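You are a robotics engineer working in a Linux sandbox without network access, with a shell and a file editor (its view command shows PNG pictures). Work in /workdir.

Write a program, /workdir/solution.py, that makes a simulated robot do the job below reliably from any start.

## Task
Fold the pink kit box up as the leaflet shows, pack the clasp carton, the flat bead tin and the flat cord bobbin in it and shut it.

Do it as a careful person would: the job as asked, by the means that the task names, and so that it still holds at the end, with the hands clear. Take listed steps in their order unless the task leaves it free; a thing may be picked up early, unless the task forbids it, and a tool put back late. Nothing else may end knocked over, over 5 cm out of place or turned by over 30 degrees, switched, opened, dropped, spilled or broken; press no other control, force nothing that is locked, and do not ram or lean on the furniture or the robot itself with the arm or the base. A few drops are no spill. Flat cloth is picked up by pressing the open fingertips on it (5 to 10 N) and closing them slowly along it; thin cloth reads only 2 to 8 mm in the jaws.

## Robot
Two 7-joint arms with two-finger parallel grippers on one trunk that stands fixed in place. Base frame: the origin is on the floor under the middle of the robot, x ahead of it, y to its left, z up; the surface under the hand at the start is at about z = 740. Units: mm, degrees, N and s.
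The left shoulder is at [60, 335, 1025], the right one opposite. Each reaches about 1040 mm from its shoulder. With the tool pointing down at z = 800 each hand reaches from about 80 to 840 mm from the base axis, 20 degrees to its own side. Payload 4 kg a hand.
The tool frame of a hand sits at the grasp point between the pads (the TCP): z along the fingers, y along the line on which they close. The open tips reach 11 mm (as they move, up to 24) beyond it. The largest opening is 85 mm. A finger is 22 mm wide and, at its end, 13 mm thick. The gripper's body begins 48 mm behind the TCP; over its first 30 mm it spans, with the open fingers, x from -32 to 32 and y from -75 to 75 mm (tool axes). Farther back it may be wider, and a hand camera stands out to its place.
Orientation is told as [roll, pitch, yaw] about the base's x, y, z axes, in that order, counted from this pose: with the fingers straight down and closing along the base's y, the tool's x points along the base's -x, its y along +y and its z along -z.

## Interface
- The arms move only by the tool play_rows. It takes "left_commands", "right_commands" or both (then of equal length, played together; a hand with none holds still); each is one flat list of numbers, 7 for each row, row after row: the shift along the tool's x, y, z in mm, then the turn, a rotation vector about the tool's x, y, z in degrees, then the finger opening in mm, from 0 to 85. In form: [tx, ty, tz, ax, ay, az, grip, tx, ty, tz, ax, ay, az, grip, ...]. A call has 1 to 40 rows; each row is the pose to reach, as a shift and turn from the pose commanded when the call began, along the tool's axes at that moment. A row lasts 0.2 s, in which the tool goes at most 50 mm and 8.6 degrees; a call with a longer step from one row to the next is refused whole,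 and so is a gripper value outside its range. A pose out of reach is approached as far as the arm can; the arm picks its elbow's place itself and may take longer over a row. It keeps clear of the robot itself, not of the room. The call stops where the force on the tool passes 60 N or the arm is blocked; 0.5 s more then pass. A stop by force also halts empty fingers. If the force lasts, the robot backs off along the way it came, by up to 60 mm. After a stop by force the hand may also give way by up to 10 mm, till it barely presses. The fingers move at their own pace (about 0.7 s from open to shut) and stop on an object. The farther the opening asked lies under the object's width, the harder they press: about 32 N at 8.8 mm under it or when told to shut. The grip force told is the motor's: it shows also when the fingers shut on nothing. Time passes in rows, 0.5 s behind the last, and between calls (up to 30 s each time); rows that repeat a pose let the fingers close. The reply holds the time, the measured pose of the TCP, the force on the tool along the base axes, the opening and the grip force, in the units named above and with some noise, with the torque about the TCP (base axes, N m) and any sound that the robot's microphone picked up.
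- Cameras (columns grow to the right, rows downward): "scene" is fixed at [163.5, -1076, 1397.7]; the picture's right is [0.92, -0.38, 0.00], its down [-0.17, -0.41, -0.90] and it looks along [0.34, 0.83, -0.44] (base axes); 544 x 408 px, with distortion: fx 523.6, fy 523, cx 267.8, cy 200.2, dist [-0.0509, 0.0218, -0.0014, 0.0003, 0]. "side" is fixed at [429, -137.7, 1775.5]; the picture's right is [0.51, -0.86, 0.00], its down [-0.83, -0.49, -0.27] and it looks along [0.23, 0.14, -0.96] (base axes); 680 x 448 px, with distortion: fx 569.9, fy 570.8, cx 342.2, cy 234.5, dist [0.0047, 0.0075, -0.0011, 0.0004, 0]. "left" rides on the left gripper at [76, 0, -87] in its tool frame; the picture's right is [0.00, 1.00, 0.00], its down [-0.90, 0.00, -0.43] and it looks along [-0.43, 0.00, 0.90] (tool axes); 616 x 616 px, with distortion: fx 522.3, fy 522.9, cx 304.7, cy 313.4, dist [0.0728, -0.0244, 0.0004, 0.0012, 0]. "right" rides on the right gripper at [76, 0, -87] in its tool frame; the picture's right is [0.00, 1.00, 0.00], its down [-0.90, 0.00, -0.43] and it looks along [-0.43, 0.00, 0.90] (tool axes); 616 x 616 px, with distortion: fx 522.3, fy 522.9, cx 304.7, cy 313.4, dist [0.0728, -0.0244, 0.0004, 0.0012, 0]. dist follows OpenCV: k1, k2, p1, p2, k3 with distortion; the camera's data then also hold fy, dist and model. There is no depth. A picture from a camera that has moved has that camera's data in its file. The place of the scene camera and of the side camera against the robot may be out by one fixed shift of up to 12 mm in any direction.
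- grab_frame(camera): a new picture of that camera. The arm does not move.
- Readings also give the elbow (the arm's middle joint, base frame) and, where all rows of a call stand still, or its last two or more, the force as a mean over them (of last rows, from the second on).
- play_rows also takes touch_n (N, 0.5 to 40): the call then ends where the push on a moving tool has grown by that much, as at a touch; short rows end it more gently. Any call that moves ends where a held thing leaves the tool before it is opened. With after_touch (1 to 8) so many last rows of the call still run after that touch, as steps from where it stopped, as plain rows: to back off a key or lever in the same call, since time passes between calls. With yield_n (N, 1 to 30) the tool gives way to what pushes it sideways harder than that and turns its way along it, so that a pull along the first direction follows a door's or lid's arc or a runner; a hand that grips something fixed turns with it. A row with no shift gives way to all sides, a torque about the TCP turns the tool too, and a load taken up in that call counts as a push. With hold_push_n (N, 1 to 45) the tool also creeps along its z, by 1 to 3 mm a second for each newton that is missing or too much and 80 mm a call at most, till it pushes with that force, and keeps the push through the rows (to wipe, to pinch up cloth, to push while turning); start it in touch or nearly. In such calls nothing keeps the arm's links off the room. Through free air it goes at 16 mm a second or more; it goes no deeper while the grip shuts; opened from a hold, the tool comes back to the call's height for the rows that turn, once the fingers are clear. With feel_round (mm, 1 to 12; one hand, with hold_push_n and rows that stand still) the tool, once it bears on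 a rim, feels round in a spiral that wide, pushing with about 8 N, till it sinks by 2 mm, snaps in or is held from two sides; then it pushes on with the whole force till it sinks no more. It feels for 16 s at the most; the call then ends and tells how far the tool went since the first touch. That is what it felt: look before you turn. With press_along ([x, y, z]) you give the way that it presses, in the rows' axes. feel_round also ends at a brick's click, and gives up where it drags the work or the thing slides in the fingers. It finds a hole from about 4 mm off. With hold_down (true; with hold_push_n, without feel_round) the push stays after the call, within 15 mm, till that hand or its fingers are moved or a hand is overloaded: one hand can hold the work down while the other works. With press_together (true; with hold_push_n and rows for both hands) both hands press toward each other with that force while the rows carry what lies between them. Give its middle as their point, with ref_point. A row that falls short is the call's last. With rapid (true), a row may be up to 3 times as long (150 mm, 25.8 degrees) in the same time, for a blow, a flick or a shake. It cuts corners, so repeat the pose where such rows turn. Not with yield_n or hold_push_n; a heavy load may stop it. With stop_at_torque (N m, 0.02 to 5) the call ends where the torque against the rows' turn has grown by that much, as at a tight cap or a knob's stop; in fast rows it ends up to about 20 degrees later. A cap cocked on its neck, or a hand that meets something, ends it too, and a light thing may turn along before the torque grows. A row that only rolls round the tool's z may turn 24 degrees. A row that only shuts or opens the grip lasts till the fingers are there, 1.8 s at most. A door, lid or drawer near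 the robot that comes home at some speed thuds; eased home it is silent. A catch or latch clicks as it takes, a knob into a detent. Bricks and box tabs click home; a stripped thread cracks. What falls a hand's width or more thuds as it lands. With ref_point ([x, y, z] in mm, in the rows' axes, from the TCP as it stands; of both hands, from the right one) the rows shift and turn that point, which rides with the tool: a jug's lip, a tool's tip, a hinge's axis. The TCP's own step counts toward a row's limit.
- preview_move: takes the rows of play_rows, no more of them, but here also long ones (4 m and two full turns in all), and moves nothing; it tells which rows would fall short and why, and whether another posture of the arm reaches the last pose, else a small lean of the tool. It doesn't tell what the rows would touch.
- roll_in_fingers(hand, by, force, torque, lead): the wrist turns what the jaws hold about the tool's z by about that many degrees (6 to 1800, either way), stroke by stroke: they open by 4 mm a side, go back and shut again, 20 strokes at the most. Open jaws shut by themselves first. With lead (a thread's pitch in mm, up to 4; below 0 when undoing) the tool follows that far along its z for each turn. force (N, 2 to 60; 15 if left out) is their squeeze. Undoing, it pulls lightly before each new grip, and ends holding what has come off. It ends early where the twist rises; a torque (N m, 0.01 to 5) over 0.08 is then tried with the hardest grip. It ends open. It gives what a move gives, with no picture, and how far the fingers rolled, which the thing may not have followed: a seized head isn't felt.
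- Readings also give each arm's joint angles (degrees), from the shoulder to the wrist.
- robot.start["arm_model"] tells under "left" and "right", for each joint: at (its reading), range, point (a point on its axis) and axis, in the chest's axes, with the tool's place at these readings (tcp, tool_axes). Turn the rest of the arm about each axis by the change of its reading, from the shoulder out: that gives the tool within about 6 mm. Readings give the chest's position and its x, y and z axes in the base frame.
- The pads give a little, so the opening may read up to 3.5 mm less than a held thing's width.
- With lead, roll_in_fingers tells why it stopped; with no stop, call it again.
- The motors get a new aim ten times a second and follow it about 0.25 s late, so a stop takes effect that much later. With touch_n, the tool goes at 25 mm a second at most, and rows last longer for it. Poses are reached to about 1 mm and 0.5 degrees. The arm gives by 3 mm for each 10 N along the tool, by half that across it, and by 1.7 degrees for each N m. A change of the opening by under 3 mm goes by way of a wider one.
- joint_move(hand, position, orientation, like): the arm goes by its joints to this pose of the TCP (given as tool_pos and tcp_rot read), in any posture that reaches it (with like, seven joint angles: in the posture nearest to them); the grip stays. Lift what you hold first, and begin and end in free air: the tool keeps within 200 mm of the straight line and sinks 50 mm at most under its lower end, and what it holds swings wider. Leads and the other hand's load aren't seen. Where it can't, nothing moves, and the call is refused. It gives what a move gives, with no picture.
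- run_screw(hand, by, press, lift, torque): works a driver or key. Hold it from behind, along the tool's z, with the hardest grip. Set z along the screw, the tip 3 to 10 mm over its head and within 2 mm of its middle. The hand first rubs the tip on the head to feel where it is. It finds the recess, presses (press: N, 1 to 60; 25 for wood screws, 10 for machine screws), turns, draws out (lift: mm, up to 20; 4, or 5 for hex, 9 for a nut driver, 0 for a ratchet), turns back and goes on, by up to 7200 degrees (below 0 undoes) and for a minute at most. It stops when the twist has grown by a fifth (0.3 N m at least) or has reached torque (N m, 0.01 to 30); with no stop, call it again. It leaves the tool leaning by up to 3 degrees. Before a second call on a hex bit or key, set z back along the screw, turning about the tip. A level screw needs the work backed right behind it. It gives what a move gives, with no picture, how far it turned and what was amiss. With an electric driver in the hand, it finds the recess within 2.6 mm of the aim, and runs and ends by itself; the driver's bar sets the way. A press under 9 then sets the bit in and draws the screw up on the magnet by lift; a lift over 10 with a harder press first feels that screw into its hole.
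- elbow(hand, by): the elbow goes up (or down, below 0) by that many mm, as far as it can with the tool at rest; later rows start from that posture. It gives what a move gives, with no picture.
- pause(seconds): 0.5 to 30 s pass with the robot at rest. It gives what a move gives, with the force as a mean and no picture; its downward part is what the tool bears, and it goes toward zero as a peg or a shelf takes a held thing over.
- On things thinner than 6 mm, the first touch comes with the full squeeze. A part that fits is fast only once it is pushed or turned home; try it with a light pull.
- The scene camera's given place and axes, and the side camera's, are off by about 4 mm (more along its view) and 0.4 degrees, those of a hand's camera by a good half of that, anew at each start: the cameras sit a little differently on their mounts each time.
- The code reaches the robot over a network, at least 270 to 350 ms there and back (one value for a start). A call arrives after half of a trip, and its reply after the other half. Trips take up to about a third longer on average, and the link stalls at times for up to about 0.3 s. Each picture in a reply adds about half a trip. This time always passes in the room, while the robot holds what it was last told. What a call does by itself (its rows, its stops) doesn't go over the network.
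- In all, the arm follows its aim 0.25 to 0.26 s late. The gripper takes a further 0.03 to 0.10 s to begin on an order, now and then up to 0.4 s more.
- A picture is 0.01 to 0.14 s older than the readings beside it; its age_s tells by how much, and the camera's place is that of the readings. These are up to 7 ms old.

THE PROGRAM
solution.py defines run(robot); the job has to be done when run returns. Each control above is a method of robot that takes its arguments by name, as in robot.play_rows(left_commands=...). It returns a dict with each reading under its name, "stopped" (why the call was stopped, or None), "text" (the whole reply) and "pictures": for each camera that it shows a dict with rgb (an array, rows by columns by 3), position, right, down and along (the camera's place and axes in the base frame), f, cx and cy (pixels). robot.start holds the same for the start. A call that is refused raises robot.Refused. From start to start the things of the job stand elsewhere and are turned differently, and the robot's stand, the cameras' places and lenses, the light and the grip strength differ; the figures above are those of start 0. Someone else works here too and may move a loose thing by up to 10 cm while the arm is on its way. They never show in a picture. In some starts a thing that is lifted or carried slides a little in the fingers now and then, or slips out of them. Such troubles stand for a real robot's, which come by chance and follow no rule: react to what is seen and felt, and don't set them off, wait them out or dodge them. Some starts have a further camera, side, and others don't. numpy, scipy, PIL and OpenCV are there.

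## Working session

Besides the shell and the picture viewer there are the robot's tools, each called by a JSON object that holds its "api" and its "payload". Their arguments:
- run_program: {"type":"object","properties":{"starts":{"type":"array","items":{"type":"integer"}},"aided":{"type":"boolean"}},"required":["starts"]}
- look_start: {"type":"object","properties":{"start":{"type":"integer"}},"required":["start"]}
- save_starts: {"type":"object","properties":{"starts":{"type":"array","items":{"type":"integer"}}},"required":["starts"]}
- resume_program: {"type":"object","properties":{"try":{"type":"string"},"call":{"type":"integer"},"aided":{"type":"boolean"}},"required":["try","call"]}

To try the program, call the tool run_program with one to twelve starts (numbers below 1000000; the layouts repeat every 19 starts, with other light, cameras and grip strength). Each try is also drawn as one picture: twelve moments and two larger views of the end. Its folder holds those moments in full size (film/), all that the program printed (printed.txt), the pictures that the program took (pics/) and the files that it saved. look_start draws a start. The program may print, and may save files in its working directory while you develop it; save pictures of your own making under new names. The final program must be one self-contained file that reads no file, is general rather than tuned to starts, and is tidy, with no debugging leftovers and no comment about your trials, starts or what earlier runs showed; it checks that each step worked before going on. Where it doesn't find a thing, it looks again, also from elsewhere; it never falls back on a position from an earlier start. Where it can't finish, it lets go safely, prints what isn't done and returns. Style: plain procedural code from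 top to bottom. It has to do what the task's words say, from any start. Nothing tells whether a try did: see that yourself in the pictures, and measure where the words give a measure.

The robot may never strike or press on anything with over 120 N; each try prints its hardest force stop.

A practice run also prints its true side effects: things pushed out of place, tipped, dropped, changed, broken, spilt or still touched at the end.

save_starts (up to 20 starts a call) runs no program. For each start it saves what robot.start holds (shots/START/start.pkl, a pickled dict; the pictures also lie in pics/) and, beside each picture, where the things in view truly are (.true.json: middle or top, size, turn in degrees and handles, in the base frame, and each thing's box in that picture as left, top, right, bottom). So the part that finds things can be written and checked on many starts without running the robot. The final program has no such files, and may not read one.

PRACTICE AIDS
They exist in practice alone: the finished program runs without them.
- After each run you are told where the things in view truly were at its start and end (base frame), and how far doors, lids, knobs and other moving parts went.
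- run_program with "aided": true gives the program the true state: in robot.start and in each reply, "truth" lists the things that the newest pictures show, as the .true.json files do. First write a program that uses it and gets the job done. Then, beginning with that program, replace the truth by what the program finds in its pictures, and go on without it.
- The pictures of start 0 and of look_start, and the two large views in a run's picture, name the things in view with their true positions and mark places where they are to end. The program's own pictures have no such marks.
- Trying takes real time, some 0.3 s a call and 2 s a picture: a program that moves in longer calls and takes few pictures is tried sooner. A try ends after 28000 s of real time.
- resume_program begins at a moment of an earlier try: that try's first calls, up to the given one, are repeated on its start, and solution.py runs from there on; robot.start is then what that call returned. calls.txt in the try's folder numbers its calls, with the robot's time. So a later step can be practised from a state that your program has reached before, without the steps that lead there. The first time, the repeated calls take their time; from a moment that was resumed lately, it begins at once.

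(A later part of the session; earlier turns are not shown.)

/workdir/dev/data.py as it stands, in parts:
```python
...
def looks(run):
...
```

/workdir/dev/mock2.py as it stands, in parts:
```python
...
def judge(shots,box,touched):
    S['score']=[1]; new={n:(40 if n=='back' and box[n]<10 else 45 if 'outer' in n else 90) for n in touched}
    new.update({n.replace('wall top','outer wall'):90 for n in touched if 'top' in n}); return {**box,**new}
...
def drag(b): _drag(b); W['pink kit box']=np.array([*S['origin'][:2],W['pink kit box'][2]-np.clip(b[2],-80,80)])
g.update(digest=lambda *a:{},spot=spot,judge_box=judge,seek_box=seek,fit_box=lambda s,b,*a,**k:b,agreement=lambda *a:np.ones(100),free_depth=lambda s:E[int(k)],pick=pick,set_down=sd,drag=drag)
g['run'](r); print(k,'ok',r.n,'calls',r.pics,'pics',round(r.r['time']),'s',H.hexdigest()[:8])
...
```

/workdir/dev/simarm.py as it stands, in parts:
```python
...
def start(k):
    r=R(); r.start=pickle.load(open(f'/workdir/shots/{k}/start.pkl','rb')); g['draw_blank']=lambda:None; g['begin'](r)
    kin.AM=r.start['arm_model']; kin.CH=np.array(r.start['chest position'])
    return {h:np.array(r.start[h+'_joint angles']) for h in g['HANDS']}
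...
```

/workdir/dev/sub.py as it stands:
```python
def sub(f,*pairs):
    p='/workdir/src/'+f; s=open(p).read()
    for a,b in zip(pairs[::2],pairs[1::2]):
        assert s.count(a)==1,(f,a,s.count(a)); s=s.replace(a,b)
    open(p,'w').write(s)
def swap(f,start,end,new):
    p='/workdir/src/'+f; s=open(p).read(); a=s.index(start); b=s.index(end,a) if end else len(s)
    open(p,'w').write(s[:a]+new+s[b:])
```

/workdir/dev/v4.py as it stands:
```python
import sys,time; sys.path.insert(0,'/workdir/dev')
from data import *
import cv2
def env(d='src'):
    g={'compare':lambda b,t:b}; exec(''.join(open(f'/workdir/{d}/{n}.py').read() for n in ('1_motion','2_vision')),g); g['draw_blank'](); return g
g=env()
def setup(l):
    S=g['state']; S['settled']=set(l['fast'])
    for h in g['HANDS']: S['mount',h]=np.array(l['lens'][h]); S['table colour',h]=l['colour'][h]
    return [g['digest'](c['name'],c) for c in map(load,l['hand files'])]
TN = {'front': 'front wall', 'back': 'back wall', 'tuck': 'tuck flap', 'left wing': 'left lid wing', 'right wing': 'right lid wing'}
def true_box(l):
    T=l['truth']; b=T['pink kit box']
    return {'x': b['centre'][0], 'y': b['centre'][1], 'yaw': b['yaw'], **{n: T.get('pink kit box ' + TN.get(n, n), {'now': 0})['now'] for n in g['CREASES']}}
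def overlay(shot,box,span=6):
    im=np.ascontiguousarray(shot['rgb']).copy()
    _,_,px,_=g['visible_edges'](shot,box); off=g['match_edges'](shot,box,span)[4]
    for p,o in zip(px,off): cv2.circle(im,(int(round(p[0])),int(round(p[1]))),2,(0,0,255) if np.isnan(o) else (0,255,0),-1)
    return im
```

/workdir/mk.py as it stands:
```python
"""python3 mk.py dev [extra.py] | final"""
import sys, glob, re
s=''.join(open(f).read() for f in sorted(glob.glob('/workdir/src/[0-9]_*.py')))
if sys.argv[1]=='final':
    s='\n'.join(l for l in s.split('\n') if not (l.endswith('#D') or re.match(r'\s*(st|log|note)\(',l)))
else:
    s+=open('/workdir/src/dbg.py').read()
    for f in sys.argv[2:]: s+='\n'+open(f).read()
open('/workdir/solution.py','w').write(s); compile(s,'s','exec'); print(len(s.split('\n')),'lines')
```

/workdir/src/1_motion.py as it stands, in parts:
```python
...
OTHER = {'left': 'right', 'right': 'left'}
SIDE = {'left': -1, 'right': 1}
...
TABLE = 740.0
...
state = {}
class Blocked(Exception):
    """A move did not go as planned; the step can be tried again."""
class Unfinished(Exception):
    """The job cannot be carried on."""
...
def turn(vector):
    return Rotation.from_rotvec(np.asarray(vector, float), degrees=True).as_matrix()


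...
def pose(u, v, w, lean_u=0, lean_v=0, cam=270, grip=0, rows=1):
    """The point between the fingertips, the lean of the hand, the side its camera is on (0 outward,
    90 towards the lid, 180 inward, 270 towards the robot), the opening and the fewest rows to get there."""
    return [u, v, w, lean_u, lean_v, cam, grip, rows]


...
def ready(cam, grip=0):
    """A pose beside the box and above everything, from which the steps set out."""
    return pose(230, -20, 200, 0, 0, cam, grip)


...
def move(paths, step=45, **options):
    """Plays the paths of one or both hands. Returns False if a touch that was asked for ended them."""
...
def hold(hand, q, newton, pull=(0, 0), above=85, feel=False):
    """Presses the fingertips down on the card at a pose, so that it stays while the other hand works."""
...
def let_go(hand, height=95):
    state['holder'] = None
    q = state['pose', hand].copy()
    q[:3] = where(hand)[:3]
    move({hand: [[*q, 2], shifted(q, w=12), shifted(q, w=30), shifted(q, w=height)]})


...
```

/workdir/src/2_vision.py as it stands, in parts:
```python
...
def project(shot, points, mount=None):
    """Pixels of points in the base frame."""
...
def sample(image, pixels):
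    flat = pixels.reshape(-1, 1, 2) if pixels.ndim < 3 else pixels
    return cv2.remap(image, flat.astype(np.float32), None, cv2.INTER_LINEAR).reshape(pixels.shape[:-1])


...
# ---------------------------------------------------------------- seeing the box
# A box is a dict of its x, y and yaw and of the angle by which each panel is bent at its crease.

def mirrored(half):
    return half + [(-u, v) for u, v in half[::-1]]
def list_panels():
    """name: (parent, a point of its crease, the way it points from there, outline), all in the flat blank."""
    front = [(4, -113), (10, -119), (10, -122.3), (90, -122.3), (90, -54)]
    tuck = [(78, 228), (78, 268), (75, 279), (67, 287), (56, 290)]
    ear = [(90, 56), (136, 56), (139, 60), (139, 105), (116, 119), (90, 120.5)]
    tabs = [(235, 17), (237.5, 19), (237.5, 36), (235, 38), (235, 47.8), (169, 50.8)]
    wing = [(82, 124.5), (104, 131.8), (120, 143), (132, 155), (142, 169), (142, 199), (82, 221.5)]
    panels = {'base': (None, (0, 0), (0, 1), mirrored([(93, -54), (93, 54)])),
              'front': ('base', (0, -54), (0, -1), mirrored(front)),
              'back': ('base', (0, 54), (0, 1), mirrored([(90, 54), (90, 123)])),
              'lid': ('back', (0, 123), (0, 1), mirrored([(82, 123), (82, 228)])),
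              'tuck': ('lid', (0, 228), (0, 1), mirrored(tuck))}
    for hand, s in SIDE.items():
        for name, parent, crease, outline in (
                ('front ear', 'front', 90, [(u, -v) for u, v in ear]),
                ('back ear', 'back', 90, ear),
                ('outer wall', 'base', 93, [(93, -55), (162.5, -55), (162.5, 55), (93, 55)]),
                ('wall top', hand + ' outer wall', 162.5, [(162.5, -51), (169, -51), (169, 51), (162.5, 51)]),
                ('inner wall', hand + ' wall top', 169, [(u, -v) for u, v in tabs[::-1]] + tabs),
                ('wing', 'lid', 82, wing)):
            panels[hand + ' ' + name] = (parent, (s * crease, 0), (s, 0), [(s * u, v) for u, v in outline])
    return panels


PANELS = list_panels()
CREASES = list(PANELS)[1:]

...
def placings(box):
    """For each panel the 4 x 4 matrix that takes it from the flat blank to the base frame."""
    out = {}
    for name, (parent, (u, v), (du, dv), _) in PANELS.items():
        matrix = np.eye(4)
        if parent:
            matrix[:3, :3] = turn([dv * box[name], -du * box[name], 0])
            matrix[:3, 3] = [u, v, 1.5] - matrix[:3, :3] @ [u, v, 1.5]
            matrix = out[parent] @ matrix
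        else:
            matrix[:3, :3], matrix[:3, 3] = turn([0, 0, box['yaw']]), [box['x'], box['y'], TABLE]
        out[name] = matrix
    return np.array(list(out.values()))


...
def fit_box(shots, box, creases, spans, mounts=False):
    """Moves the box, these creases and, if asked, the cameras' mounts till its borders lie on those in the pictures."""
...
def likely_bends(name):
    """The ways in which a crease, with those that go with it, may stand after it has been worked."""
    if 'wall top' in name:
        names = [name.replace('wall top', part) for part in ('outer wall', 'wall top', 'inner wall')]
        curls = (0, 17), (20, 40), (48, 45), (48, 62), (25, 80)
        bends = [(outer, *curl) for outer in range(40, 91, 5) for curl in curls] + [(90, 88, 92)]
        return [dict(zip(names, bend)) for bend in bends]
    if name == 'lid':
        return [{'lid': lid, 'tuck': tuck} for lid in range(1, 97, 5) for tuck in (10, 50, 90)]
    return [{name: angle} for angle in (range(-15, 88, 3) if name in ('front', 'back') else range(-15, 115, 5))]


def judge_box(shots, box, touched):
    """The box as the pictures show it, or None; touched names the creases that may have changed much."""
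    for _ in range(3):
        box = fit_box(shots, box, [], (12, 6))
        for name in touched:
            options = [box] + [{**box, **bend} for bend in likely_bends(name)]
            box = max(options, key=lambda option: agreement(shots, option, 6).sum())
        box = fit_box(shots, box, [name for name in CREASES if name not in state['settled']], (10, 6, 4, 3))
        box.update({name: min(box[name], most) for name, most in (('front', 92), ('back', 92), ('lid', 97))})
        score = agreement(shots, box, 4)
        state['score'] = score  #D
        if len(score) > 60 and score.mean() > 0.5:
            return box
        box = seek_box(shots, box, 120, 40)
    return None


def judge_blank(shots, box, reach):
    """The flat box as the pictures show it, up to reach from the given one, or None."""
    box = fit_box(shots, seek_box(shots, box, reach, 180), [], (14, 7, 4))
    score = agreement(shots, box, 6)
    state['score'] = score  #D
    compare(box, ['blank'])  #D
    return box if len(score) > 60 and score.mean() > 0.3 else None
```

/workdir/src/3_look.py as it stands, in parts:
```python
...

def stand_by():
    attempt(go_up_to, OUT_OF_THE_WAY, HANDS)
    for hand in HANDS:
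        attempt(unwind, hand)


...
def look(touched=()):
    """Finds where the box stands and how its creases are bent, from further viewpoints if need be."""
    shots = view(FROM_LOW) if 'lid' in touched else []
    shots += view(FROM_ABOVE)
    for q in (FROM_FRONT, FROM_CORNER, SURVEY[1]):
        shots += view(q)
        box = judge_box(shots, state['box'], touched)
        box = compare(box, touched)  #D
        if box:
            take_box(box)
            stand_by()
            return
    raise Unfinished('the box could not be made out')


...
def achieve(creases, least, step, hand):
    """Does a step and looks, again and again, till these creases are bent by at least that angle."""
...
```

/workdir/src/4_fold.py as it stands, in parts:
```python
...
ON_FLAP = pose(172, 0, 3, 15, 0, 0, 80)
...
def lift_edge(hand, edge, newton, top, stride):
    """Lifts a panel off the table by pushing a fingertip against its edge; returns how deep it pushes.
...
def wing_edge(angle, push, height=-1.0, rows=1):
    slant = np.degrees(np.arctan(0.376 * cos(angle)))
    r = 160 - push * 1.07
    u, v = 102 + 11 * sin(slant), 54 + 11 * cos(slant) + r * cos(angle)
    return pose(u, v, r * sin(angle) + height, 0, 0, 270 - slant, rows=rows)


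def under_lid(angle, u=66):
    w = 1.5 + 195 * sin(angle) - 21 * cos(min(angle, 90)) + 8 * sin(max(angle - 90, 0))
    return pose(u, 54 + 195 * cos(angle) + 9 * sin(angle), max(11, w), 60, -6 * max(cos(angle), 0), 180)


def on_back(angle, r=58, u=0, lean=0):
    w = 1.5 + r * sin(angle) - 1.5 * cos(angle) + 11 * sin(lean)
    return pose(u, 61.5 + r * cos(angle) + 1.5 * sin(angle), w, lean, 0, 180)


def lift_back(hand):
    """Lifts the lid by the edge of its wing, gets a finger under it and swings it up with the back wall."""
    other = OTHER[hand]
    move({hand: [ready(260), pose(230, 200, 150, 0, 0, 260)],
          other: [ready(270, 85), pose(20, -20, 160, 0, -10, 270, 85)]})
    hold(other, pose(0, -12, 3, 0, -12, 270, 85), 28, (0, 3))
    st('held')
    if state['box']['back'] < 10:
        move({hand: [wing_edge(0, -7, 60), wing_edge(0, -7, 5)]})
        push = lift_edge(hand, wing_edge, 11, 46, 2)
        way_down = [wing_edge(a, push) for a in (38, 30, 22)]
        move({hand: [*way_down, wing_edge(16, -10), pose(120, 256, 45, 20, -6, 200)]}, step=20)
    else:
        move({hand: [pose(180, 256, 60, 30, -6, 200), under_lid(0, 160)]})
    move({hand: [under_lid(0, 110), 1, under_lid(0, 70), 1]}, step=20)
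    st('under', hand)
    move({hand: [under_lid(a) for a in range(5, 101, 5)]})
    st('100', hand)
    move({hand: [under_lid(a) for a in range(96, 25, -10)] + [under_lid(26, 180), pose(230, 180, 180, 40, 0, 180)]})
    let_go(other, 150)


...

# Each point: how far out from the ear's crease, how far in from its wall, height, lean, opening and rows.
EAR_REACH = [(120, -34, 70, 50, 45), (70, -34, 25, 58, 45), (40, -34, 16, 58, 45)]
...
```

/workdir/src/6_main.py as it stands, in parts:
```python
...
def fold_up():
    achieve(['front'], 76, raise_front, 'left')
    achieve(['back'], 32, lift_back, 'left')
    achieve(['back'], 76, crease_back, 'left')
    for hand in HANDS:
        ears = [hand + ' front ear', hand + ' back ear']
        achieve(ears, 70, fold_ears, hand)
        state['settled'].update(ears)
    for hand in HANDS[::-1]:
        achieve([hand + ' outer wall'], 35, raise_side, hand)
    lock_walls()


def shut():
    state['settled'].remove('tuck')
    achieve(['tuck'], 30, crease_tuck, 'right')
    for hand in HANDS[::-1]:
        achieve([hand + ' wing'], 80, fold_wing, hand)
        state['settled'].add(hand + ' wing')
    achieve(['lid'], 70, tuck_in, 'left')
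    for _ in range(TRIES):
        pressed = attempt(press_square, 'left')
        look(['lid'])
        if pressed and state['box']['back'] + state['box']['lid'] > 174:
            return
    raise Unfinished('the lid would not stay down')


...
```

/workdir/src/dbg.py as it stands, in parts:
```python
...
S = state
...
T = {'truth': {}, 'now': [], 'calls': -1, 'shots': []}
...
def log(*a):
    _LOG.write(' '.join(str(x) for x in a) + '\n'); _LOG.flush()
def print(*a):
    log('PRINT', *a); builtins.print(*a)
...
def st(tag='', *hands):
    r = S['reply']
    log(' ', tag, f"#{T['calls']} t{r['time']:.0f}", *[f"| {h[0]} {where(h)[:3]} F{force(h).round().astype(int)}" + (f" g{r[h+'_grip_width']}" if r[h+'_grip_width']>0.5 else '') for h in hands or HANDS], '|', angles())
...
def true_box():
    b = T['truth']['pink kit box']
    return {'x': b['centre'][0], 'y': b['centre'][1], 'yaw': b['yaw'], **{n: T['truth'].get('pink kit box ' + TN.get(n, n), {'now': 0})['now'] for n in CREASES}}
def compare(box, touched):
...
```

```bash
cd /workdir && cp -r src src_050 && python3 - <<'EOF'
exec(open('dev/sub.py').read())
sub('2_vision.py',
"""# A box is a dict of its x, y and yaw and of the angle by which each panel is bent at its crease.
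""","""# A box is a dict of its x, y and yaw and of the angle by which each panel is bent at its crease.
# For the base that is the angle by which the weight of the lid has tipped it off the table.
""",
"""{'base': (None, (0, 0), (0, 1), mirrored""","""{'base': ('table', (0, 54), (0, -1), mirrored""",
"CREASES = list(PANELS)[1:]","CREASES = list(PANELS)",
"""    out = {}
    for name, (parent, (u, v), (du, dv), _) in PANELS.items():
        matrix = np.eye(4)
        if parent:
            matrix[:3, :3] = turn([dv * box[name], -du * box[name], 0])
            matrix[:3, 3] = [u, v, 1.5] - matrix[:3, :3] @ [u, v, 1.5]
            matrix = out[parent] @ matrix
        else:
            matrix[:3, :3], matrix[:3, 3] = turn([0, 0, box['yaw']]), [box['x'], box['y'], TABLE]
        out[name] = matrix
    return np.array(list(out.values()))
""","""    out = {'table': np.eye(4)}
    out['table'][:3, :3], out['table'][:3, 3] = turn([0, 0, box['yaw']]), [box['x'], box['y'], TABLE]
    for name, (parent, (u, v), (du, dv), _) in PANELS.items():
        matrix = np.eye(4)
        matrix[:3, :3] = turn([dv * box[name], -du * box[name], 0])
        matrix[:3, 3] = [u, v, 1.5] - matrix[:3, :3] @ [u, v, 1.5]
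        out[name] = out[parent] @ matrix
    return np.array([out[name] for name in PANELS])
""",
"""    return [{name: angle} for angle in (range(-15, 88, 3) if name in ('front', 'back') else range(-15, 115, 5))]
""","""    if name == 'back':
        return [{'back': back, 'base': base} for back in range(0, 88, 3) for base in {0, back * (back < 38)}]
    return [{name: angle} for angle in (range(-15, 88, 3) if name == 'front' else range(-15, 115, 5))]
""",
"""        box = fit_box(shots, box, [name for name in CREASES if name not in state['settled']], (10, 6, 4, 3))
""","""        loose = [name for name in CREASES if name not in state['settled'] and (name != 'base' or box[name] > 0)]
        box = fit_box(shots, box, loose, (10, 6, 4, 3))
""",
"""def judge_blank(""","""def lid_juts_up(shot):
    \"\"\"Whether a picture from low beside the box shows pink over the front end of the far side wall.\"\"\"
    points = [[-SIDE[shot['name']] * 93, v, w] for v in range(-48, -33, 2) for w in (73.5, 74.5)]
    return sample(shot['pink'], project(shot, state['origin'] + points @ state['axes'].T)).mean() > 0.5


def judge_blank(""")
sub('3_look.py',
'''how its creases are bent, from further viewpoints if need be."""''','''how its creases are bent; returns the pictures that it took."""''',
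"""            stand_by()
            return
    raise Unfinished('the box could""","""            stand_by()
            return shots
    raise Unfinished('the box could""")
sub('6_main.py',
"""    achieve(['back'], 32, lift_back, 'left')
    achieve(['back'], 76, crease_back, 'left')
""","""    achieve(['back'], 76, raise_back, 'left')
""",
"""        look(['lid'])
        if pressed and state['box']['back'] + state['box']['lid'] > 174:
""","""        from_low = look(['lid'])[:2]
        if pressed and state['box']['back'] + state['box']['lid'] > 170 and not any(map(lid_juts_up, from_low)):
""")
swap('4_fold.py','def lift_back(hand):','# Each point: how far out','''def lift_lid(hand):
    """Lifts the lid by the edge of its wing and gets a finger under it."""
    other = OTHER[hand]
    move({hand: [ready(260), pose(230, 200, 150, 0, 0, 260)],
          other: [ready(270, 85), pose(20, -20, 160, 0, -10, 270, 85)]})
    hold(other, pose(0, -12, 3, 0, -12, 270, 85), 28, (0, 3))
    st('held')
    move({hand: [wing_edge(0, -7, 60), wing_edge(0, -7, 5)]})
    push = lift_edge(hand, wing_edge, 11, 46, 2)
    way_down = [wing_edge(a, push) for a in (38, 30, 22)]
    move({hand: [*way_down, wing_edge(16, -10), pose(120, 256, 45, 20, -6, 200)]}, step=20)
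    move({hand: [under_lid(0, 110), 1, under_lid(0, 70), 1, under_lid(5), under_lid(12)]}, step=20)
    st('under', hand)
    let_go(other, 150)


def raise_back(hand):
    """Swings the lid over the box, slides down to the back wall and presses that over."""
    other = OTHER[hand]
    if state['box']['back'] < 10:
        # The finger stays under the lid while the other hand changes its hold, or the box would tip over backwards.
        lift_lid(hand)
        move({other: [ready(0, 80)]})
        st('propped', hand)
        hold(other, ON_FLAP, 30)
    else:
        move({hand: [ready(180), pose(230, 200, 150, 40, 0, 180), under_lid(0, 180)], other: [ready(0, 80)]})
        hold(other, ON_FLAP, 30, above=110)
        move({hand: [under_lid(0, 110), 1, under_lid(0, 70), under_lid(5)]}, step=20)
    st('flap')
    move({hand: [under_lid(a) for a in range(15, 131, 5)]})
    st('130', hand)
    move({hand: [on_back(128, 160, 40, 30), on_back(128, 120, 20, 10), on_back(128),
                 *[on_back(a) for a in range(135, 156, 4)], 25]})
    st('pressed')
    move({hand: [on_back(140), on_back(125), on_back(120, 120, 20, 10), on_back(115, 160, 40, 30),
                 *[under_lid(a) for a in range(110, 60, -10)], under_lid(70, 130), pose(220, 60, 200, 30, 0, 200)]})
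    let_go(other)


''')
EOF
sed -i "s/T\['truth'\].get('pink kit box ' + TN.get(n, n), {'now': 0})\['now'\] for n in CREASES}}/T['truth'].get('pink kit box ' + TN.get(n, n), {'now': 0})['now'] for n in CREASES}, 'base': b['tilt']}/" src/dbg.py
python3 - <<'EOF'
exec(open('/workdir/dev/v4.py').read())
import time
for run in ['runs/050_start63','runs/050_start74','runs/050_start73','runs/049_start60','runs/049_start74']:
    L=[l for l in looks(run) if l['tag']=='look']
    acc=[]
    for l in L:
        if 'back' in l['touched'] or 'lid' in l['touched']:
            shots=setup(l); acc = acc+shots if run.endswith('63') else shots
            t0=time.time(); b=g['judge_box'](acc,{'base':0,**l['before']},l['touched']); t=true_box(l)
            print(run,l['touched'],'true',{k:round(t[k],1) for k in ('x','y','yaw','front','back','lid')},l['truth']['pink kit box']['tilt'],'est',b and {k:round(b[k],1) for k in ('x','y','yaw','base','front','back','lid')},round(g['state']['score'].mean(),2),round(time.time()-t0,1))
            if 'lid' in l['touched']:
                g['state'].update(origin=np.array([b['x'],b['y'],740.]),axes=g['turn']([0,0,b['yaw']])); print([g['lid_juts_up'](s) for s in shots[:2]])
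EOF
```

```text
runs/050_start63 ['back'] true {'x': 455.0, 'y': 25.0, 'yaw': -91.0, 'front': 76.8, 'back': 28.8, 'lid': 5.6} 29 est {'x': np.float64(447.6), 'y': np.float64(25.0), 'yaw': np.float64(-91.0), 'base': np.float64(29.2), 'front': np.float64(77.2), 'back': np.float64(27.4), 'lid': np.float64(7.7)} 0.85 2.0
runs/050_start63 ['back'] true {'x': 455.0, 'y': 25.0, 'yaw': -91.0, 'front': 76.8, 'back': 28.8, 'lid': 5.6} 29 est {'x': np.float64(447.9), 'y': np.float64(24.6), 'yaw': np.float64(-90.9), 'base': np.float64(29.0), 'front': np.float64(77.3), 'back': np.float64(26.9), 'lid': np.float64(8.2)} 0.86 3.0
runs/050_start63 ['back'] true {'x': 455.0, 'y': 25.0, 'yaw': -91.0, 'front': 76.8, 'back': 28.8, 'lid': 5.6} 29 est {'x': np.float64(448.0), 'y': np.float64(24.7), 'yaw': np.float64(-90.9), 'base': np.float64(29.0), 'front': np.float64(77.3), 'back': np.float64(26.8), 'lid': np.float64(8.4)} 0.86 4.0
runs/050_start74 ['back'] true {'x': 458.0, 'y': 23.0, 'yaw': -92.0, 'front': 83.9, 'back': 32.5, 'lid': 1.1} 0 est {'x': np.float64(458.8), 'y': np.float64(23.5), 'yaw': np.float64(-91.9), 'base': 0, 'front': np.float64(84.2), 'back': np.float64(31.8), 'lid': np.float64(1.9)} 0.87 2.0
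runs/050_start74 ['back'] true {'x': 458.0, 'y': 23.0, 'yaw': -92.0, 'front': 83.9, 'back': 43.4, 'lid': 2.3} 0 est {'x': np.float64(458.7), 'y': np.float64(23.6), 'yaw': np.float64(-91.8), 'base': 0, 'front': np.float64(84.1), 'back': np.float64(43.4), 'lid': np.float64(1.6)} 0.86 2.0
runs/050_start74 ['back'] true {'x': 457.0, 'y': 23.0, 'yaw': -92.0, 'front': 82.9, 'back': 84.9, 'lid': 2.9} 0 est {'x': np.float64(458.2), 'y': np.float64(23.5), 'yaw': np.float64(-91.7), 'base': 0, 'front': np.float64(83.0), 'back': np.float64(84.8), 'lid': np.float64(2.8)} 0.87 2.0
runs/050_start74 ['lid'] true {'x': 460.0, 'y': 25.0, 'yaw': -91.0, 'front': 84.3, 'back': 91.1, 'lid': 91.4} 0 est {'x': np.float64(461.2), 'y': np.float64(26.0), 'yaw': np.float64(-91.2), 'base': 0, 'front': np.float64(84.3), 'back': np.float64(89.6), 'lid': 97} 0.71 3.6
[np.False_, np.False_]
runs/050_start74 ['lid'] true {'x': 463.0, 'y': 26.0, 'yaw': -92.0, 'front': 89.5, 'back': 90.9, 'lid': 91.6} 0 est {'x': np.float64(464.3), 'y': np.float64(26.9), 'yaw': np.float64(-92.0), 'base': 0, 'front': np.float64(89.7), 'back': np.float64(89.6), 'lid': 97} 0.71 3.6
[np.False_, np.False_]
runs/050_start73 ['back'] true {'x': 459.0, 'y': 18.0, 'yaw': -91.0, 'front': 84.1, 'back': 40.4, 'lid': 0.7} 0 est {'x': np.float64(459.4), 'y': np.float64(18.8), 'yaw': np.float64(-91.6), 'base': 0, 'front': np.float64(84.3), 'back': np.float64(40.2), 'lid': np.float64(0.4)} 0.88 2.0
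runs/050_start73 ['back'] true {'x': 459.0, 'y': 18.0, 'yaw': -91.0, 'front': 82.3, 'back': 85.2, 'lid': 1.4} 0 est {'x': np.float64(459.0), 'y': np.float64(18.3), 'yaw': np.float64(-91.6), 'base': 0, 'front': np.float64(82.4), 'back': np.float64(85.2), 'lid': np.float64(1.5)} 0.87 2.0
runs/050_start73 ['lid'] true {'x': 455.0, 'y': 17.0, 'yaw': -91.0, 'front': 84.0, 'back': 91.1, 'lid': 83.3} 0 est {'x': np.float64(455.6), 'y': np.float64(17.1), 'yaw': np.float64(-91.7), 'base': 0, 'front': np.float64(84.0), 'back': np.float64(89.6), 'lid': 97} 0.69 3.5
[np.True_, np.True_]
runs/050_start73 ['lid'] true {'x': 457.0, 'y': 17.0, 'yaw': -92.0, 'front': 89.4, 'back': 91.0, 'lid': 91.5} 0 est {'x': np.float64(457.7), 'y': np.float64(18.0), 'yaw': np.float64(-92.4), 'base': 0, 'front': np.float64(89.6), 'back': np.float64(89.5), 'lid': 97} 0.72 3.3
[np.False_, np.False_]
runs/049_start60 ['back'] true {'x': 472.0, 'y': 24.0, 'yaw': -92.0, 'front': 83.9, 'back': 40.3, 'lid': 0.7} 0 est {'x': np.float64(472.5), 'y': np.float64(22.9), 'yaw': np.float64(-91.3), 'base': 0, 'front': np.float64(83.9), 'back': np.float64(40.2), 'lid': np.float64(0.4)} 0.87 2.0
runs/049_start60 ['back'] true {'x': 471.0, 'y': 23.0, 'yaw': -91.0, 'front': 83.5, 'back': 84.7, 'lid': 1.4} 0 est {'x': np.float64(471.7), 'y': np.float64(22.5), 'yaw': np.float64(-91.2), 'base': 0, 'front': np.float64(83.4), 'back': np.float64(84.7), 'lid': np.float64(1.2)} 0.85 2.0
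runs/049_start60 ['lid'] true {'x': 474.0, 'y': 22.0, 'yaw': -91.0, 'front': 84.2, 'back': 91.1, 'lid': 91.4} 0 est {'x': np.float64(474.5), 'y': np.float64(21.2), 'yaw': np.float64(-90.4), 'base': 0, 'front': np.float64(83.5), 'back': np.float64(89.7), 'lid': 97} 0.68 3.6
[np.False_, np.False_]
runs/049_start60 ['lid'] true {'x': 476.0, 'y': 23.0, 'yaw': -92.0, 'front': 89.3, 'back': 91.0, 'lid': 91.5} 0 est {'x': np.float64(477.2), 'y': np.float64(22.1), 'yaw': np.float64(-91.2), 'base': 0, 'front': np.float64(89.6), 'back': np.float64(89.8), 'lid': 97} 0.69 3.6
[np.False_, np.False_]
runs/049_start74 ['back'] true {'x': 459.0, 'y': 22.0, 'yaw': -91.0, 'front': 84.9, 'back': 35.0, 'lid': 12.0} 0 est {'x': np.float64(459.6), 'y': np.float64(23.2), 'yaw': np.float64(-91.3), 'base': 0, 'front': np.float64(85.1), 'back': np.float64(35.2), 'lid': np.float64(11.2)} 0.87 2.0
runs/049_start74 ['back'] true {'x': 458.0, 'y': 22.0, 'yaw': -91.0, 'front': 77.7, 'back': 85.9, 'lid': 12.7} 0 est {'x': np.float64(458.5), 'y': np.float64(22.6), 'yaw': np.float64(-91.0), 'base': 0, 'front': np.float64(77.8), 'back': np.float64(85.8), 'lid': np.float64(12.6)} 0.87 2.0
```

```bash
cd /workdir && python3 - <<'EOF'
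exec(open('dev/sub.py').read())
sub('4_fold.py',
"""        move({hand: [ready(180), pose(230, 200, 150, 40, 0, 180), under_lid(0, 180)], other: [ready(0, 80)]})
        hold(other, ON_FLAP, 30, above=110)
        move({hand: [under_lid(0, 110), 1, under_lid(0, 70), under_lid(5)]}, step=20)
""","""        move({hand: [ready(260), pose(230, 200, 150, 0, 0, 260)], other: [ready(0, 80)]})
        hold(other, ON_FLAP, 30, above=110)
        move({hand: [pose(180, 256, 60, 30, -6, 200), under_lid(0, 160)]})
        move({hand: [under_lid(0, 110), 1, under_lid(0, 70), under_lid(5)]}, step=20)
""")
EOF
cat > dev/inject1.py <<'EOF'
_lift_lid = lift_lid
def lift_lid(hand):
    _lift_lid(hand)
    k = int(abs(S['robot'].start['left_tool_pos'][0])) % 4
    log('PRINT inject key', k)
    if k == 0 and not T.get('injected'):
        T['injected'] = 1
        raise Blocked('injected fault')
EOF
python3 mk.py dev dev/inject1.py && sed -i "s/(40 if n=='back' and box\[n\]<10 else 45/(45/; s/(45 if 'outer'/(45 if 'outer'/" dev/mock2.py && grep -n "def judge" -A2 dev/mock2.py | cut -c1-150; for k in 0 2 7; do python3 dev/mock2.py $k | tail -4; done
```

```text
1568 lines
36:def judge(shots,box,touched):
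37-    S['score']=[1]; new={n:(45 if 'outer' in n else 90) for n in touched}
38-    new.update({n.replace('wall top','outer wall'):90 for n in touched if 'top' in n}); return {**box,**new}
  put clasp carton [428.  20.]
  put flat bead tin [479.   3.]
  put flat cord bobbin [479.  37.]
Backing out: the tuck flap did not pass behind the front wall
  put clasp carton [397.  20.]
  put flat bead tin [448.   3.]
  put flat cord bobbin [448.  37.]
Backing out: the tuck flap did not pass behind the front wall
  put clasp carton [474.  20.]
  put flat bead tin [525.   3.]
  put flat cord bobbin [525.  37.]
Backing out: the tuck flap did not pass behind the front wallTraceback (most recent call last):
  File "/workdir/dev/mock2.py", line 46, in <module>
    g['run'](r); print(k,'ok',r.n,'calls',r.pics,'pics',round(r.r['time']),'s',H.hexdigest()[:8])
    ~~~~~~~~^^^
  File "/workdir/solution.py", line 1557, in run
    def run(robot): _run(Spy(robot))
                    ~~~~^^^^^^^^^^^^
  File "/workdir/solution.py", line 1485, in run
    shut()
    ~~~~^^
  File "/workdir/solution.py", line 1470, in shut
    if pressed and state['box']['back'] + state['box']['lid'] > 170 and not any(map(lid_juts_up, from_low)):
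                                                                            ~~~^^^^^^^^^^^^^^^^^^^^^^^^^^^^
  File "/workdir/solution.py", line 622, in lid_juts_up
    points = [[-SIDE[shot['name']] * 93, v, w] for v in range(-48, -33, 2) for w in (73.5, 74.5)]
                     ~~~~^^^^^^^^
KeyError: 'name'
Traceback (most recent call last):
  File "/workdir/dev/mock2.py", line 46, in <module>
    g['run'](r); print(k,'ok',r.n,'calls',r.pics,'pics',round(r.r['time']),'s',H.hexdigest()[:8])
    ~~~~~~~~^^^
  File "/workdir/solution.py", line 1557, in run
    def run(robot): _run(Spy(robot))
                    ~~~~^^^^^^^^^^^^
  File "/workdir/solution.py", line 1485, in run
    shut()
    ~~~~^^
  File "/workdir/solution.py", line 1470, in shut
    if pressed and state['box']['back'] + state['box']['lid'] > 170 and not any(map(lid_juts_up, from_low)):
                                                                            ~~~^^^^^^^^^^^^^^^^^^^^^^^^^^^^
  File "/workdir/solution.py", line 622, in lid_juts_up
    points = [[-SIDE[shot['name']] * 93, v, w] for v in range(-48, -33, 2) for w in (73.5, 74.5)]
                     ~~~~^^^^^^^^
KeyError: 'name'
Traceback (most recent call last):
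  File "/workdir/dev/mock2.py", line 46, in <module>
    g['run'](r); print(k,'ok',r.n,'calls',r.pics,'pics',round(r.r['time']),'s',H.hexdigest()[:8])
    ~~~~~~~~^^^
  File "/workdir/solution.py", line 1557, in run
    def run(robot): _run(Spy(robot))
                    ~~~~^^^^^^^^^^^^
  File "/workdir/solution.py", line 1485, in run
    shut()
    ~~~~^^
  File "/workdir/solution.py", line 1470, in shut
    if pressed and state['box']['back'] + state['box']['lid'] > 170 and not any(map(lid_juts_up, from_low)):
                                                                            ~~~^^^^^^^^^^^^^^^^^^^^^^^^^^^^
  File "/workdir/solution.py", line 622, in lid_juts_up
    points = [[-SIDE[shot['name']] * 93, v, w] for v in range(-48, -33, 2) for w in (73.5, 74.5)]
                     ~~~~^^^^^^^^
KeyError: 'name'
```

```bash
cd /workdir && sed -i "s/g.update(digest=lambda \*a:{},/g.update(lid_juts_up=lambda s:False,digest=lambda *a:{},/" dev/mock2.py && for k in 0 2 7; do python3 dev/mock2.py $k | tail -2; done
```

```text
Done: the box is folded, packed and shut.
0 ok 330 calls 86 pics 1000 s 38b1a230
Done: the box is folded, packed and shut.
2 ok 340 calls 88 pics 1006 s f02cd070
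Done: the box is folded, packed and shut.
7 ok 341 calls 88 pics 1010 s 34af0ad4
```

{"api": "run_program", "payload": {"starts": [63,74,76,77,78,79,80,81,83,84], "aided": true}}

```text
start 63: the program ran to its end; ended at 1258 s after 469 calls; force stops 0; side effects: none; picture: runs/051_start63/film.png
truly, at the start (base frame, mm): pink kit box middle [466.0, -116.0, 741.0], turned -72.0 degrees; clasp carton middle [642.0, -368.0, 748.0], turned -39.0 degrees; pink kit box inside top [470.0, -115.0, 743.0], turned -72.0 degrees; flat bead tin middle [664.0, -226.0, 748.0], turned -46.0 degrees; flat cord bobbin middle [674.0, 368.0, 748.0], turned 26.0 degrees; pink kit box right inner wall middle [529.0, -310.0, 741.0], turned to 0.0 degrees (shut 90.0, open 0.0); pink kit box right wall top middle [517.0, -274.0, 741.0], turned to 0.0 degrees (shut 90.0, open 0.0); pink kit box right outer wall middle [506.0, -238.0, 741.0], turned to -0.0 degrees (shut 90.0, open 0.0); pink kit box right back ear middle [584.0, -198.0, 741.0], turned to 0.0 degrees (shut 90.0, open 0.0); pink kit box right front ear middle [418.0, -252.0, 741.0], turned to -0.0 degrees (shut 90.0, open 0.0); pink kit box right lid wing middle [666.0, -165.0, 741.0], turned to 0.0 degrees (shut 90.0, open 0.0); pink kit box back wall middle [551.0, -89.0, 741.0], turned to -0.0 degrees (shut 90.0, open 0.0); pink kit box left inner wall middle [404.0, 77.0, 741.0], turned to 0.0 degrees (shut 90.0, open 0.0); pink kit box front wall middle [382.0, -143.0, 741.0], turned to 0.0 degrees (shut 90.0, open 0.0); pink kit box left wall top middle [415.0, 41.0, 741.0], turned to 0.0 degrees (shut 90.0, open 0.0); pink kit box lid middle [633.0, -63.0, 741.0], turned to -0.0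 degrees (shut 90.0, open 0.0)
truly, at the end (base frame, mm): pink kit box middle [452.0, 18.0, 741.0], turned -85.0 degrees; clasp carton middle [425.0, 15.0, 751.0], turned 95.0 degrees; pink kit box inside top [456.0, 18.0, 743.0], turned -85.0 degrees; flat bead tin middle [479.0, -35.0, 751.0], turned -51.0 degrees; flat cord bobbin middle [477.0, 37.0, 751.0], turned 25.0 degrees; pink kit box right wall top middle [460.0, -72.0, 811.0], turned to 81.9 degrees (shut 90.0, open 0.0); pink kit box left wall top middle [443.0, 108.0, 811.0], turned to 86.3 degrees (shut 90.0, open 0.0); pink kit box right outer wall middle [461.0, -75.0, 776.0], turned to 89.7 degrees (shut 90.0, open 0.0); pink kit box right lid wing middle [464.0, -63.0, 783.0], turned to 90.7 degrees (shut 90.0, open 0.0); pink kit box left outer wall middle [443.0, 111.0, 776.0], turned to 89.6 degrees (shut 90.0, open 0.0); pink kit box right inner wall middle [460.0, -68.0, 778.0], turned to 97.4 degrees (shut 90.0, open 0.0); pink kit box right front ear middle [431.0, -75.0, 774.0], turned to 89.5 degrees (shut 90.0, open 0.0); pink kit box left lid wing middle [449.0, 99.0, 783.0], turned to 91.4 degrees (shut 90.0, open 0.0); pink kit box left front ear middle [414.0, 105.0, 774.0], turned to 89.5 degrees (shut 90.0, open 0.0); pink kit box left inner wall middle [444.0, 104.0, 777.0], turned to 93.1 degrees (shut 90.0, open 0.0); pink kit box right back ear middle [491.0, -69.0, 775.0], turned to 89.5 degrees (shut 90.0, open 0.0)
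truly, parts that move: pink kit box right inner wall turns from 90 (shut) to 0 (open) degrees: 0 at the start, -0.3 to 109.6 on the way, 97.4 at the end; pink kit box right wall top turns from 90 (shut) to 0 (open) degrees: 0 at the start, -1 to 92.1 on the way, 81.9 at the end; pink kit box right outer wall turns from 90 (shut) to 0 (open) degrees: -0 at the start, -1 to 91 on the way, 89.7 at the end; pink kit box right back ear turns from 90 (shut) to 0 (open) degrees: 0 at the start, -25.1 to 157.9 on the way, 89.5 at the end; pink kit box right front ear turns from 90 (shut) to 0 (open) degrees: -0 at the start, -27.9 to 162.3 on the way, 89.5 at the end; pink kit box right lid wing turns from 90 (shut) to 0 (open) degrees: 0 at the start, -7.2 to 164.4 on the way, 90.7 at the end; pink kit box back wall turns from 90 (shut) to 0 (open) degrees: -0 at the start, -0 to 147.1 on the way, 88.6 at the end; pink kit box left inner wall turns from 90 (shut) to 0 (open) degrees: 0 at the start, -0.1 to 109.4 on the way, 93.1 at the end
Backing out: injected fault
Done: the box is folded, packed and shut.

start 74: the program ran to its end; ended at 1432 s after 526 calls; force stops 0; side effects: none; picture: runs/051_start74/film.png
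truly, at the start (base frame, mm): pink kit box middle [427.0, 38.0, 741.0], turned -53.0 degrees; clasp carton middle [690.0, -198.0, 748.0], turned -89.0 degrees; pink kit box inside top [431.0, 41.0, 743.0], turned -53.0 degrees; flat bead tin middle [506.0, -265.0, 748.0], turned -148.0 degrees; flat cord bobbin middle [565.0, 328.0, 748.0], turned -174.0 degrees; pink kit box left lid wing middle [504.0, 229.0, 741.0], turned to 0.0 degrees (shut 90.0, open 0.0); pink kit box left back ear middle [429.0, 182.0, 741.0], turned to 0.0 degrees (shut 90.0, open 0.0); pink kit box lid middle [568.0, 143.0, 741.0], turned to -0.0 degrees (shut 90.0, open 0.0); pink kit box back wall middle [499.0, 91.0, 741.0], turned to -0.0 degrees (shut 90.0, open 0.0); pink kit box tuck flap middle [635.0, 193.0, 741.0], turned to -0.0 degrees (shut 90.0, open 0.0); pink kit box left outer wall middle [351.0, 141.0, 741.0], turned to -0.0 degrees (shut 90.0, open 0.0); pink kit box left wall top middle [328.0, 172.0, 741.0], turned to 0.0 degrees (shut 90.0, open 0.0); pink kit box left inner wall middle [306.0, 201.0, 741.0], turned to 0.0 degrees (shut 90.0, open 0.0); pink kit box right lid wing middle [632.0, 57.0, 741.0], turned to 0.0 degrees (shut 90.0, open 0.0); pink kit box right inner wall middle [549.0, -124.0, 741.0], turned to 0.0 degrees (shut 90.0, open 0.0); pink kit box right back ear middle [565.0, -1.0, 741.0], turned to 0.0 degrees (shut 90.0, open 0.0)
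truly, at the end (base frame, mm): pink kit box middle [462.0, 22.0, 741.0], turned -87.0 degrees; clasp carton middle [441.0, 16.0, 751.0], turned 93.0 degrees; pink kit box inside top [466.0, 22.0, 743.0], turned -87.0 degrees; flat bead tin middle [490.0, 6.0, 751.0], turned -150.0 degrees; flat cord bobbin middle [484.0, 47.0, 760.0], turned -169.0 degrees; pink kit box right wall top middle [466.0, -68.0, 811.0], turned to 88.0 degrees (shut 90.0, open 0.0); pink kit box left wall top middle [458.0, 112.0, 811.0], turned to 86.6 degrees (shut 90.0, open 0.0); pink kit box right outer wall middle [466.0, -71.0, 776.0], turned to 89.6 degrees (shut 90.0, open 0.0); pink kit box right lid wing middle [467.0, -59.0, 783.0], turned to 92.6 degrees (shut 90.0, open 0.0); pink kit box right front ear middle [435.0, -69.0, 775.0], turned to 89.5 degrees (shut 90.0, open 0.0); pink kit box left outer wall middle [458.0, 116.0, 776.0], turned to 89.6 degrees (shut 90.0, open 0.0); pink kit box right inner wall middle [466.0, -64.0, 777.0], turned to 91.4 degrees (shut 90.0, open 0.0); pink kit box left lid wing middle [460.0, 103.0, 783.0], turned to 92.1 degrees (shut 90.0, open 0.0); pink kit box left front ear middle [427.0, 111.0, 775.0], turned to 89.5 degrees (shut 90.0, open 0.0); pink kit box left inner wall middle [458.0, 108.0, 777.0], turned to 92.8 degrees (shut 90.0, open 0.0); pink kit box right back ear middle [495.0, -67.0, 774.0], turned to 89.5 degrees (shut 90.0, open 0.0)
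truly, parts that move: pink kit box left lid wing turns from 90 (shut) to 0 (open) degrees: 0 at the start, 0 to 166.8 on the way, 92.1 at the end; pink kit box left back ear turns from 90 (shut) to 0 (open) degrees: 0 at the start, -28 to 159.3 on the way, 89.5 at the end; pink kit box lid turns from 90 (shut) to 0 (open) degrees: -0 at the start, -2 to 91.5 on the way, 91.5 at the end; pink kit box back wall turns from 90 (shut) to 0 (open) degrees: -0 at the start, -0 to 148.5 on the way, 91 at the end; pink kit box tuck flap turns from 90 (shut) to 0 (open) degrees: -0 at the start, -3.3 to 106.8 on the way, 88.1 at the end; pink kit box left outer wall turns from 90 (shut) to 0 (open) degrees: -0 at the start, -1.1 to 90.8 on the way, 89.6 at the end; pink kit box left wall top turns from 90 (shut) to 0 (open) degrees: 0 at the start, -1 to 91.2 on the way, 86.6 at the end; pink kit box left inner wall turns from 90 (shut) to 0 (open) degrees: 0 at the start, -0.4 to 109.5 on the way, 92.8 at the end
Backing out: the thing slipped out of the fingers
Done: the box is folded, packed and shut.

start 76: the program ran to its end; ended at 1274 s after 469 calls; force stops 0; side effects: none; picture: runs/051_start76/film.png
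truly, at the start (base frame, mm): pink kit box middle [551.0, 30.0, 741.0], turned -54.0 degrees; clasp carton middle [720.0, -357.0, 748.0], turned 116.0 degrees; pink kit box inside top [554.0, 33.0, 743.0], turned -54.0 degrees; flat bead tin middle [783.0, -52.0, 748.0], turned 27.0 degrees; flat cord bobbin middle [715.0, 315.0, 748.0], turned 113.0 degrees; pink kit box right front ear middle [547.0, -113.0, 741.0], turned to -0.0 degrees (shut 90.0, open 0.0); pink kit box left back ear middle [555.0, 174.0, 741.0], turned to 0.0 degrees (shut 90.0, open 0.0); pink kit box left wall top middle [454.0, 165.0, 741.0], turned to 0.0 degrees (shut 90.0, open 0.0); pink kit box left inner wall middle [432.0, 195.0, 741.0], turned to 0.0 degrees (shut 90.0, open 0.0); pink kit box right wall top middle [648.0, -104.0, 741.0], turned to 0.0 degrees (shut 90.0, open 0.0); pink kit box left outer wall middle [476.0, 134.0, 741.0], turned to -0.0 degrees (shut 90.0, open 0.0); pink kit box right inner wall middle [670.0, -134.0, 741.0], turned to 0.0 degrees (shut 90.0, open 0.0); pink kit box right outer wall middle [626.0, -74.0, 741.0], turned to -0.0 degrees (shut 90.0, open 0.0); pink kit box front wall middle [480.0, -21.0, 741.0], turned to 0.0 degrees (shut 90.0, open 0.0); pink kit box left lid wing middle [630.0, 220.0, 741.0], turned to 0.0 degrees (shut 90.0, open 0.0); pink kit box left front ear middle [414.0, 72.0, 741.0], turned to -0.0 degrees (shut 90.0, open 0.0)
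truly, at the end (base frame, mm): pink kit box middle [465.0, 22.0, 741.0], turned -89.0 degrees; clasp carton middle [438.0, 21.0, 751.0], turned -89.0 degrees; pink kit box inside top [469.0, 22.0, 743.0], turned -89.0 degrees; flat bead tin middle [490.0, 4.0, 751.0], turned 23.0 degrees; flat cord bobbin middle [488.0, 47.0, 760.0], turned 128.0 degrees; pink kit box left wall top middle [463.0, 112.0, 811.0], turned to 89.8 degrees (shut 90.0, open 0.0); pink kit box right wall top middle [466.0, -68.0, 811.0], turned to 89.1 degrees (shut 90.0, open 0.0); pink kit box left outer wall middle [463.0, 115.0, 776.0], turned to 89.6 degrees (shut 90.0, open 0.0); pink kit box right outer wall middle [466.0, -72.0, 776.0], turned to 89.6 degrees (shut 90.0, open 0.0); pink kit box right lid wing middle [468.0, -60.0, 783.0], turned to 91.0 degrees (shut 90.0, open 0.0); pink kit box left lid wing middle [465.0, 102.0, 783.0], turned to 94.7 degrees (shut 90.0, open 0.0); pink kit box left front ear middle [433.0, 111.0, 775.0], turned to 89.5 degrees (shut 90.0, open 0.0); pink kit box right front ear middle [436.0, -69.0, 775.0], turned to 89.5 degrees (shut 90.0, open 0.0); pink kit box left inner wall middle [463.0, 108.0, 777.0], turned to 89.6 degrees (shut 90.0, open 0.0); pink kit box right inner wall middle [466.0, -65.0, 777.0], turned to 90.3 degrees (shut 90.0, open 0.0); pink kit box right back ear middle [496.0, -68.0, 774.0], turned to 89.5 degrees (shut 90.0, open 0.0)
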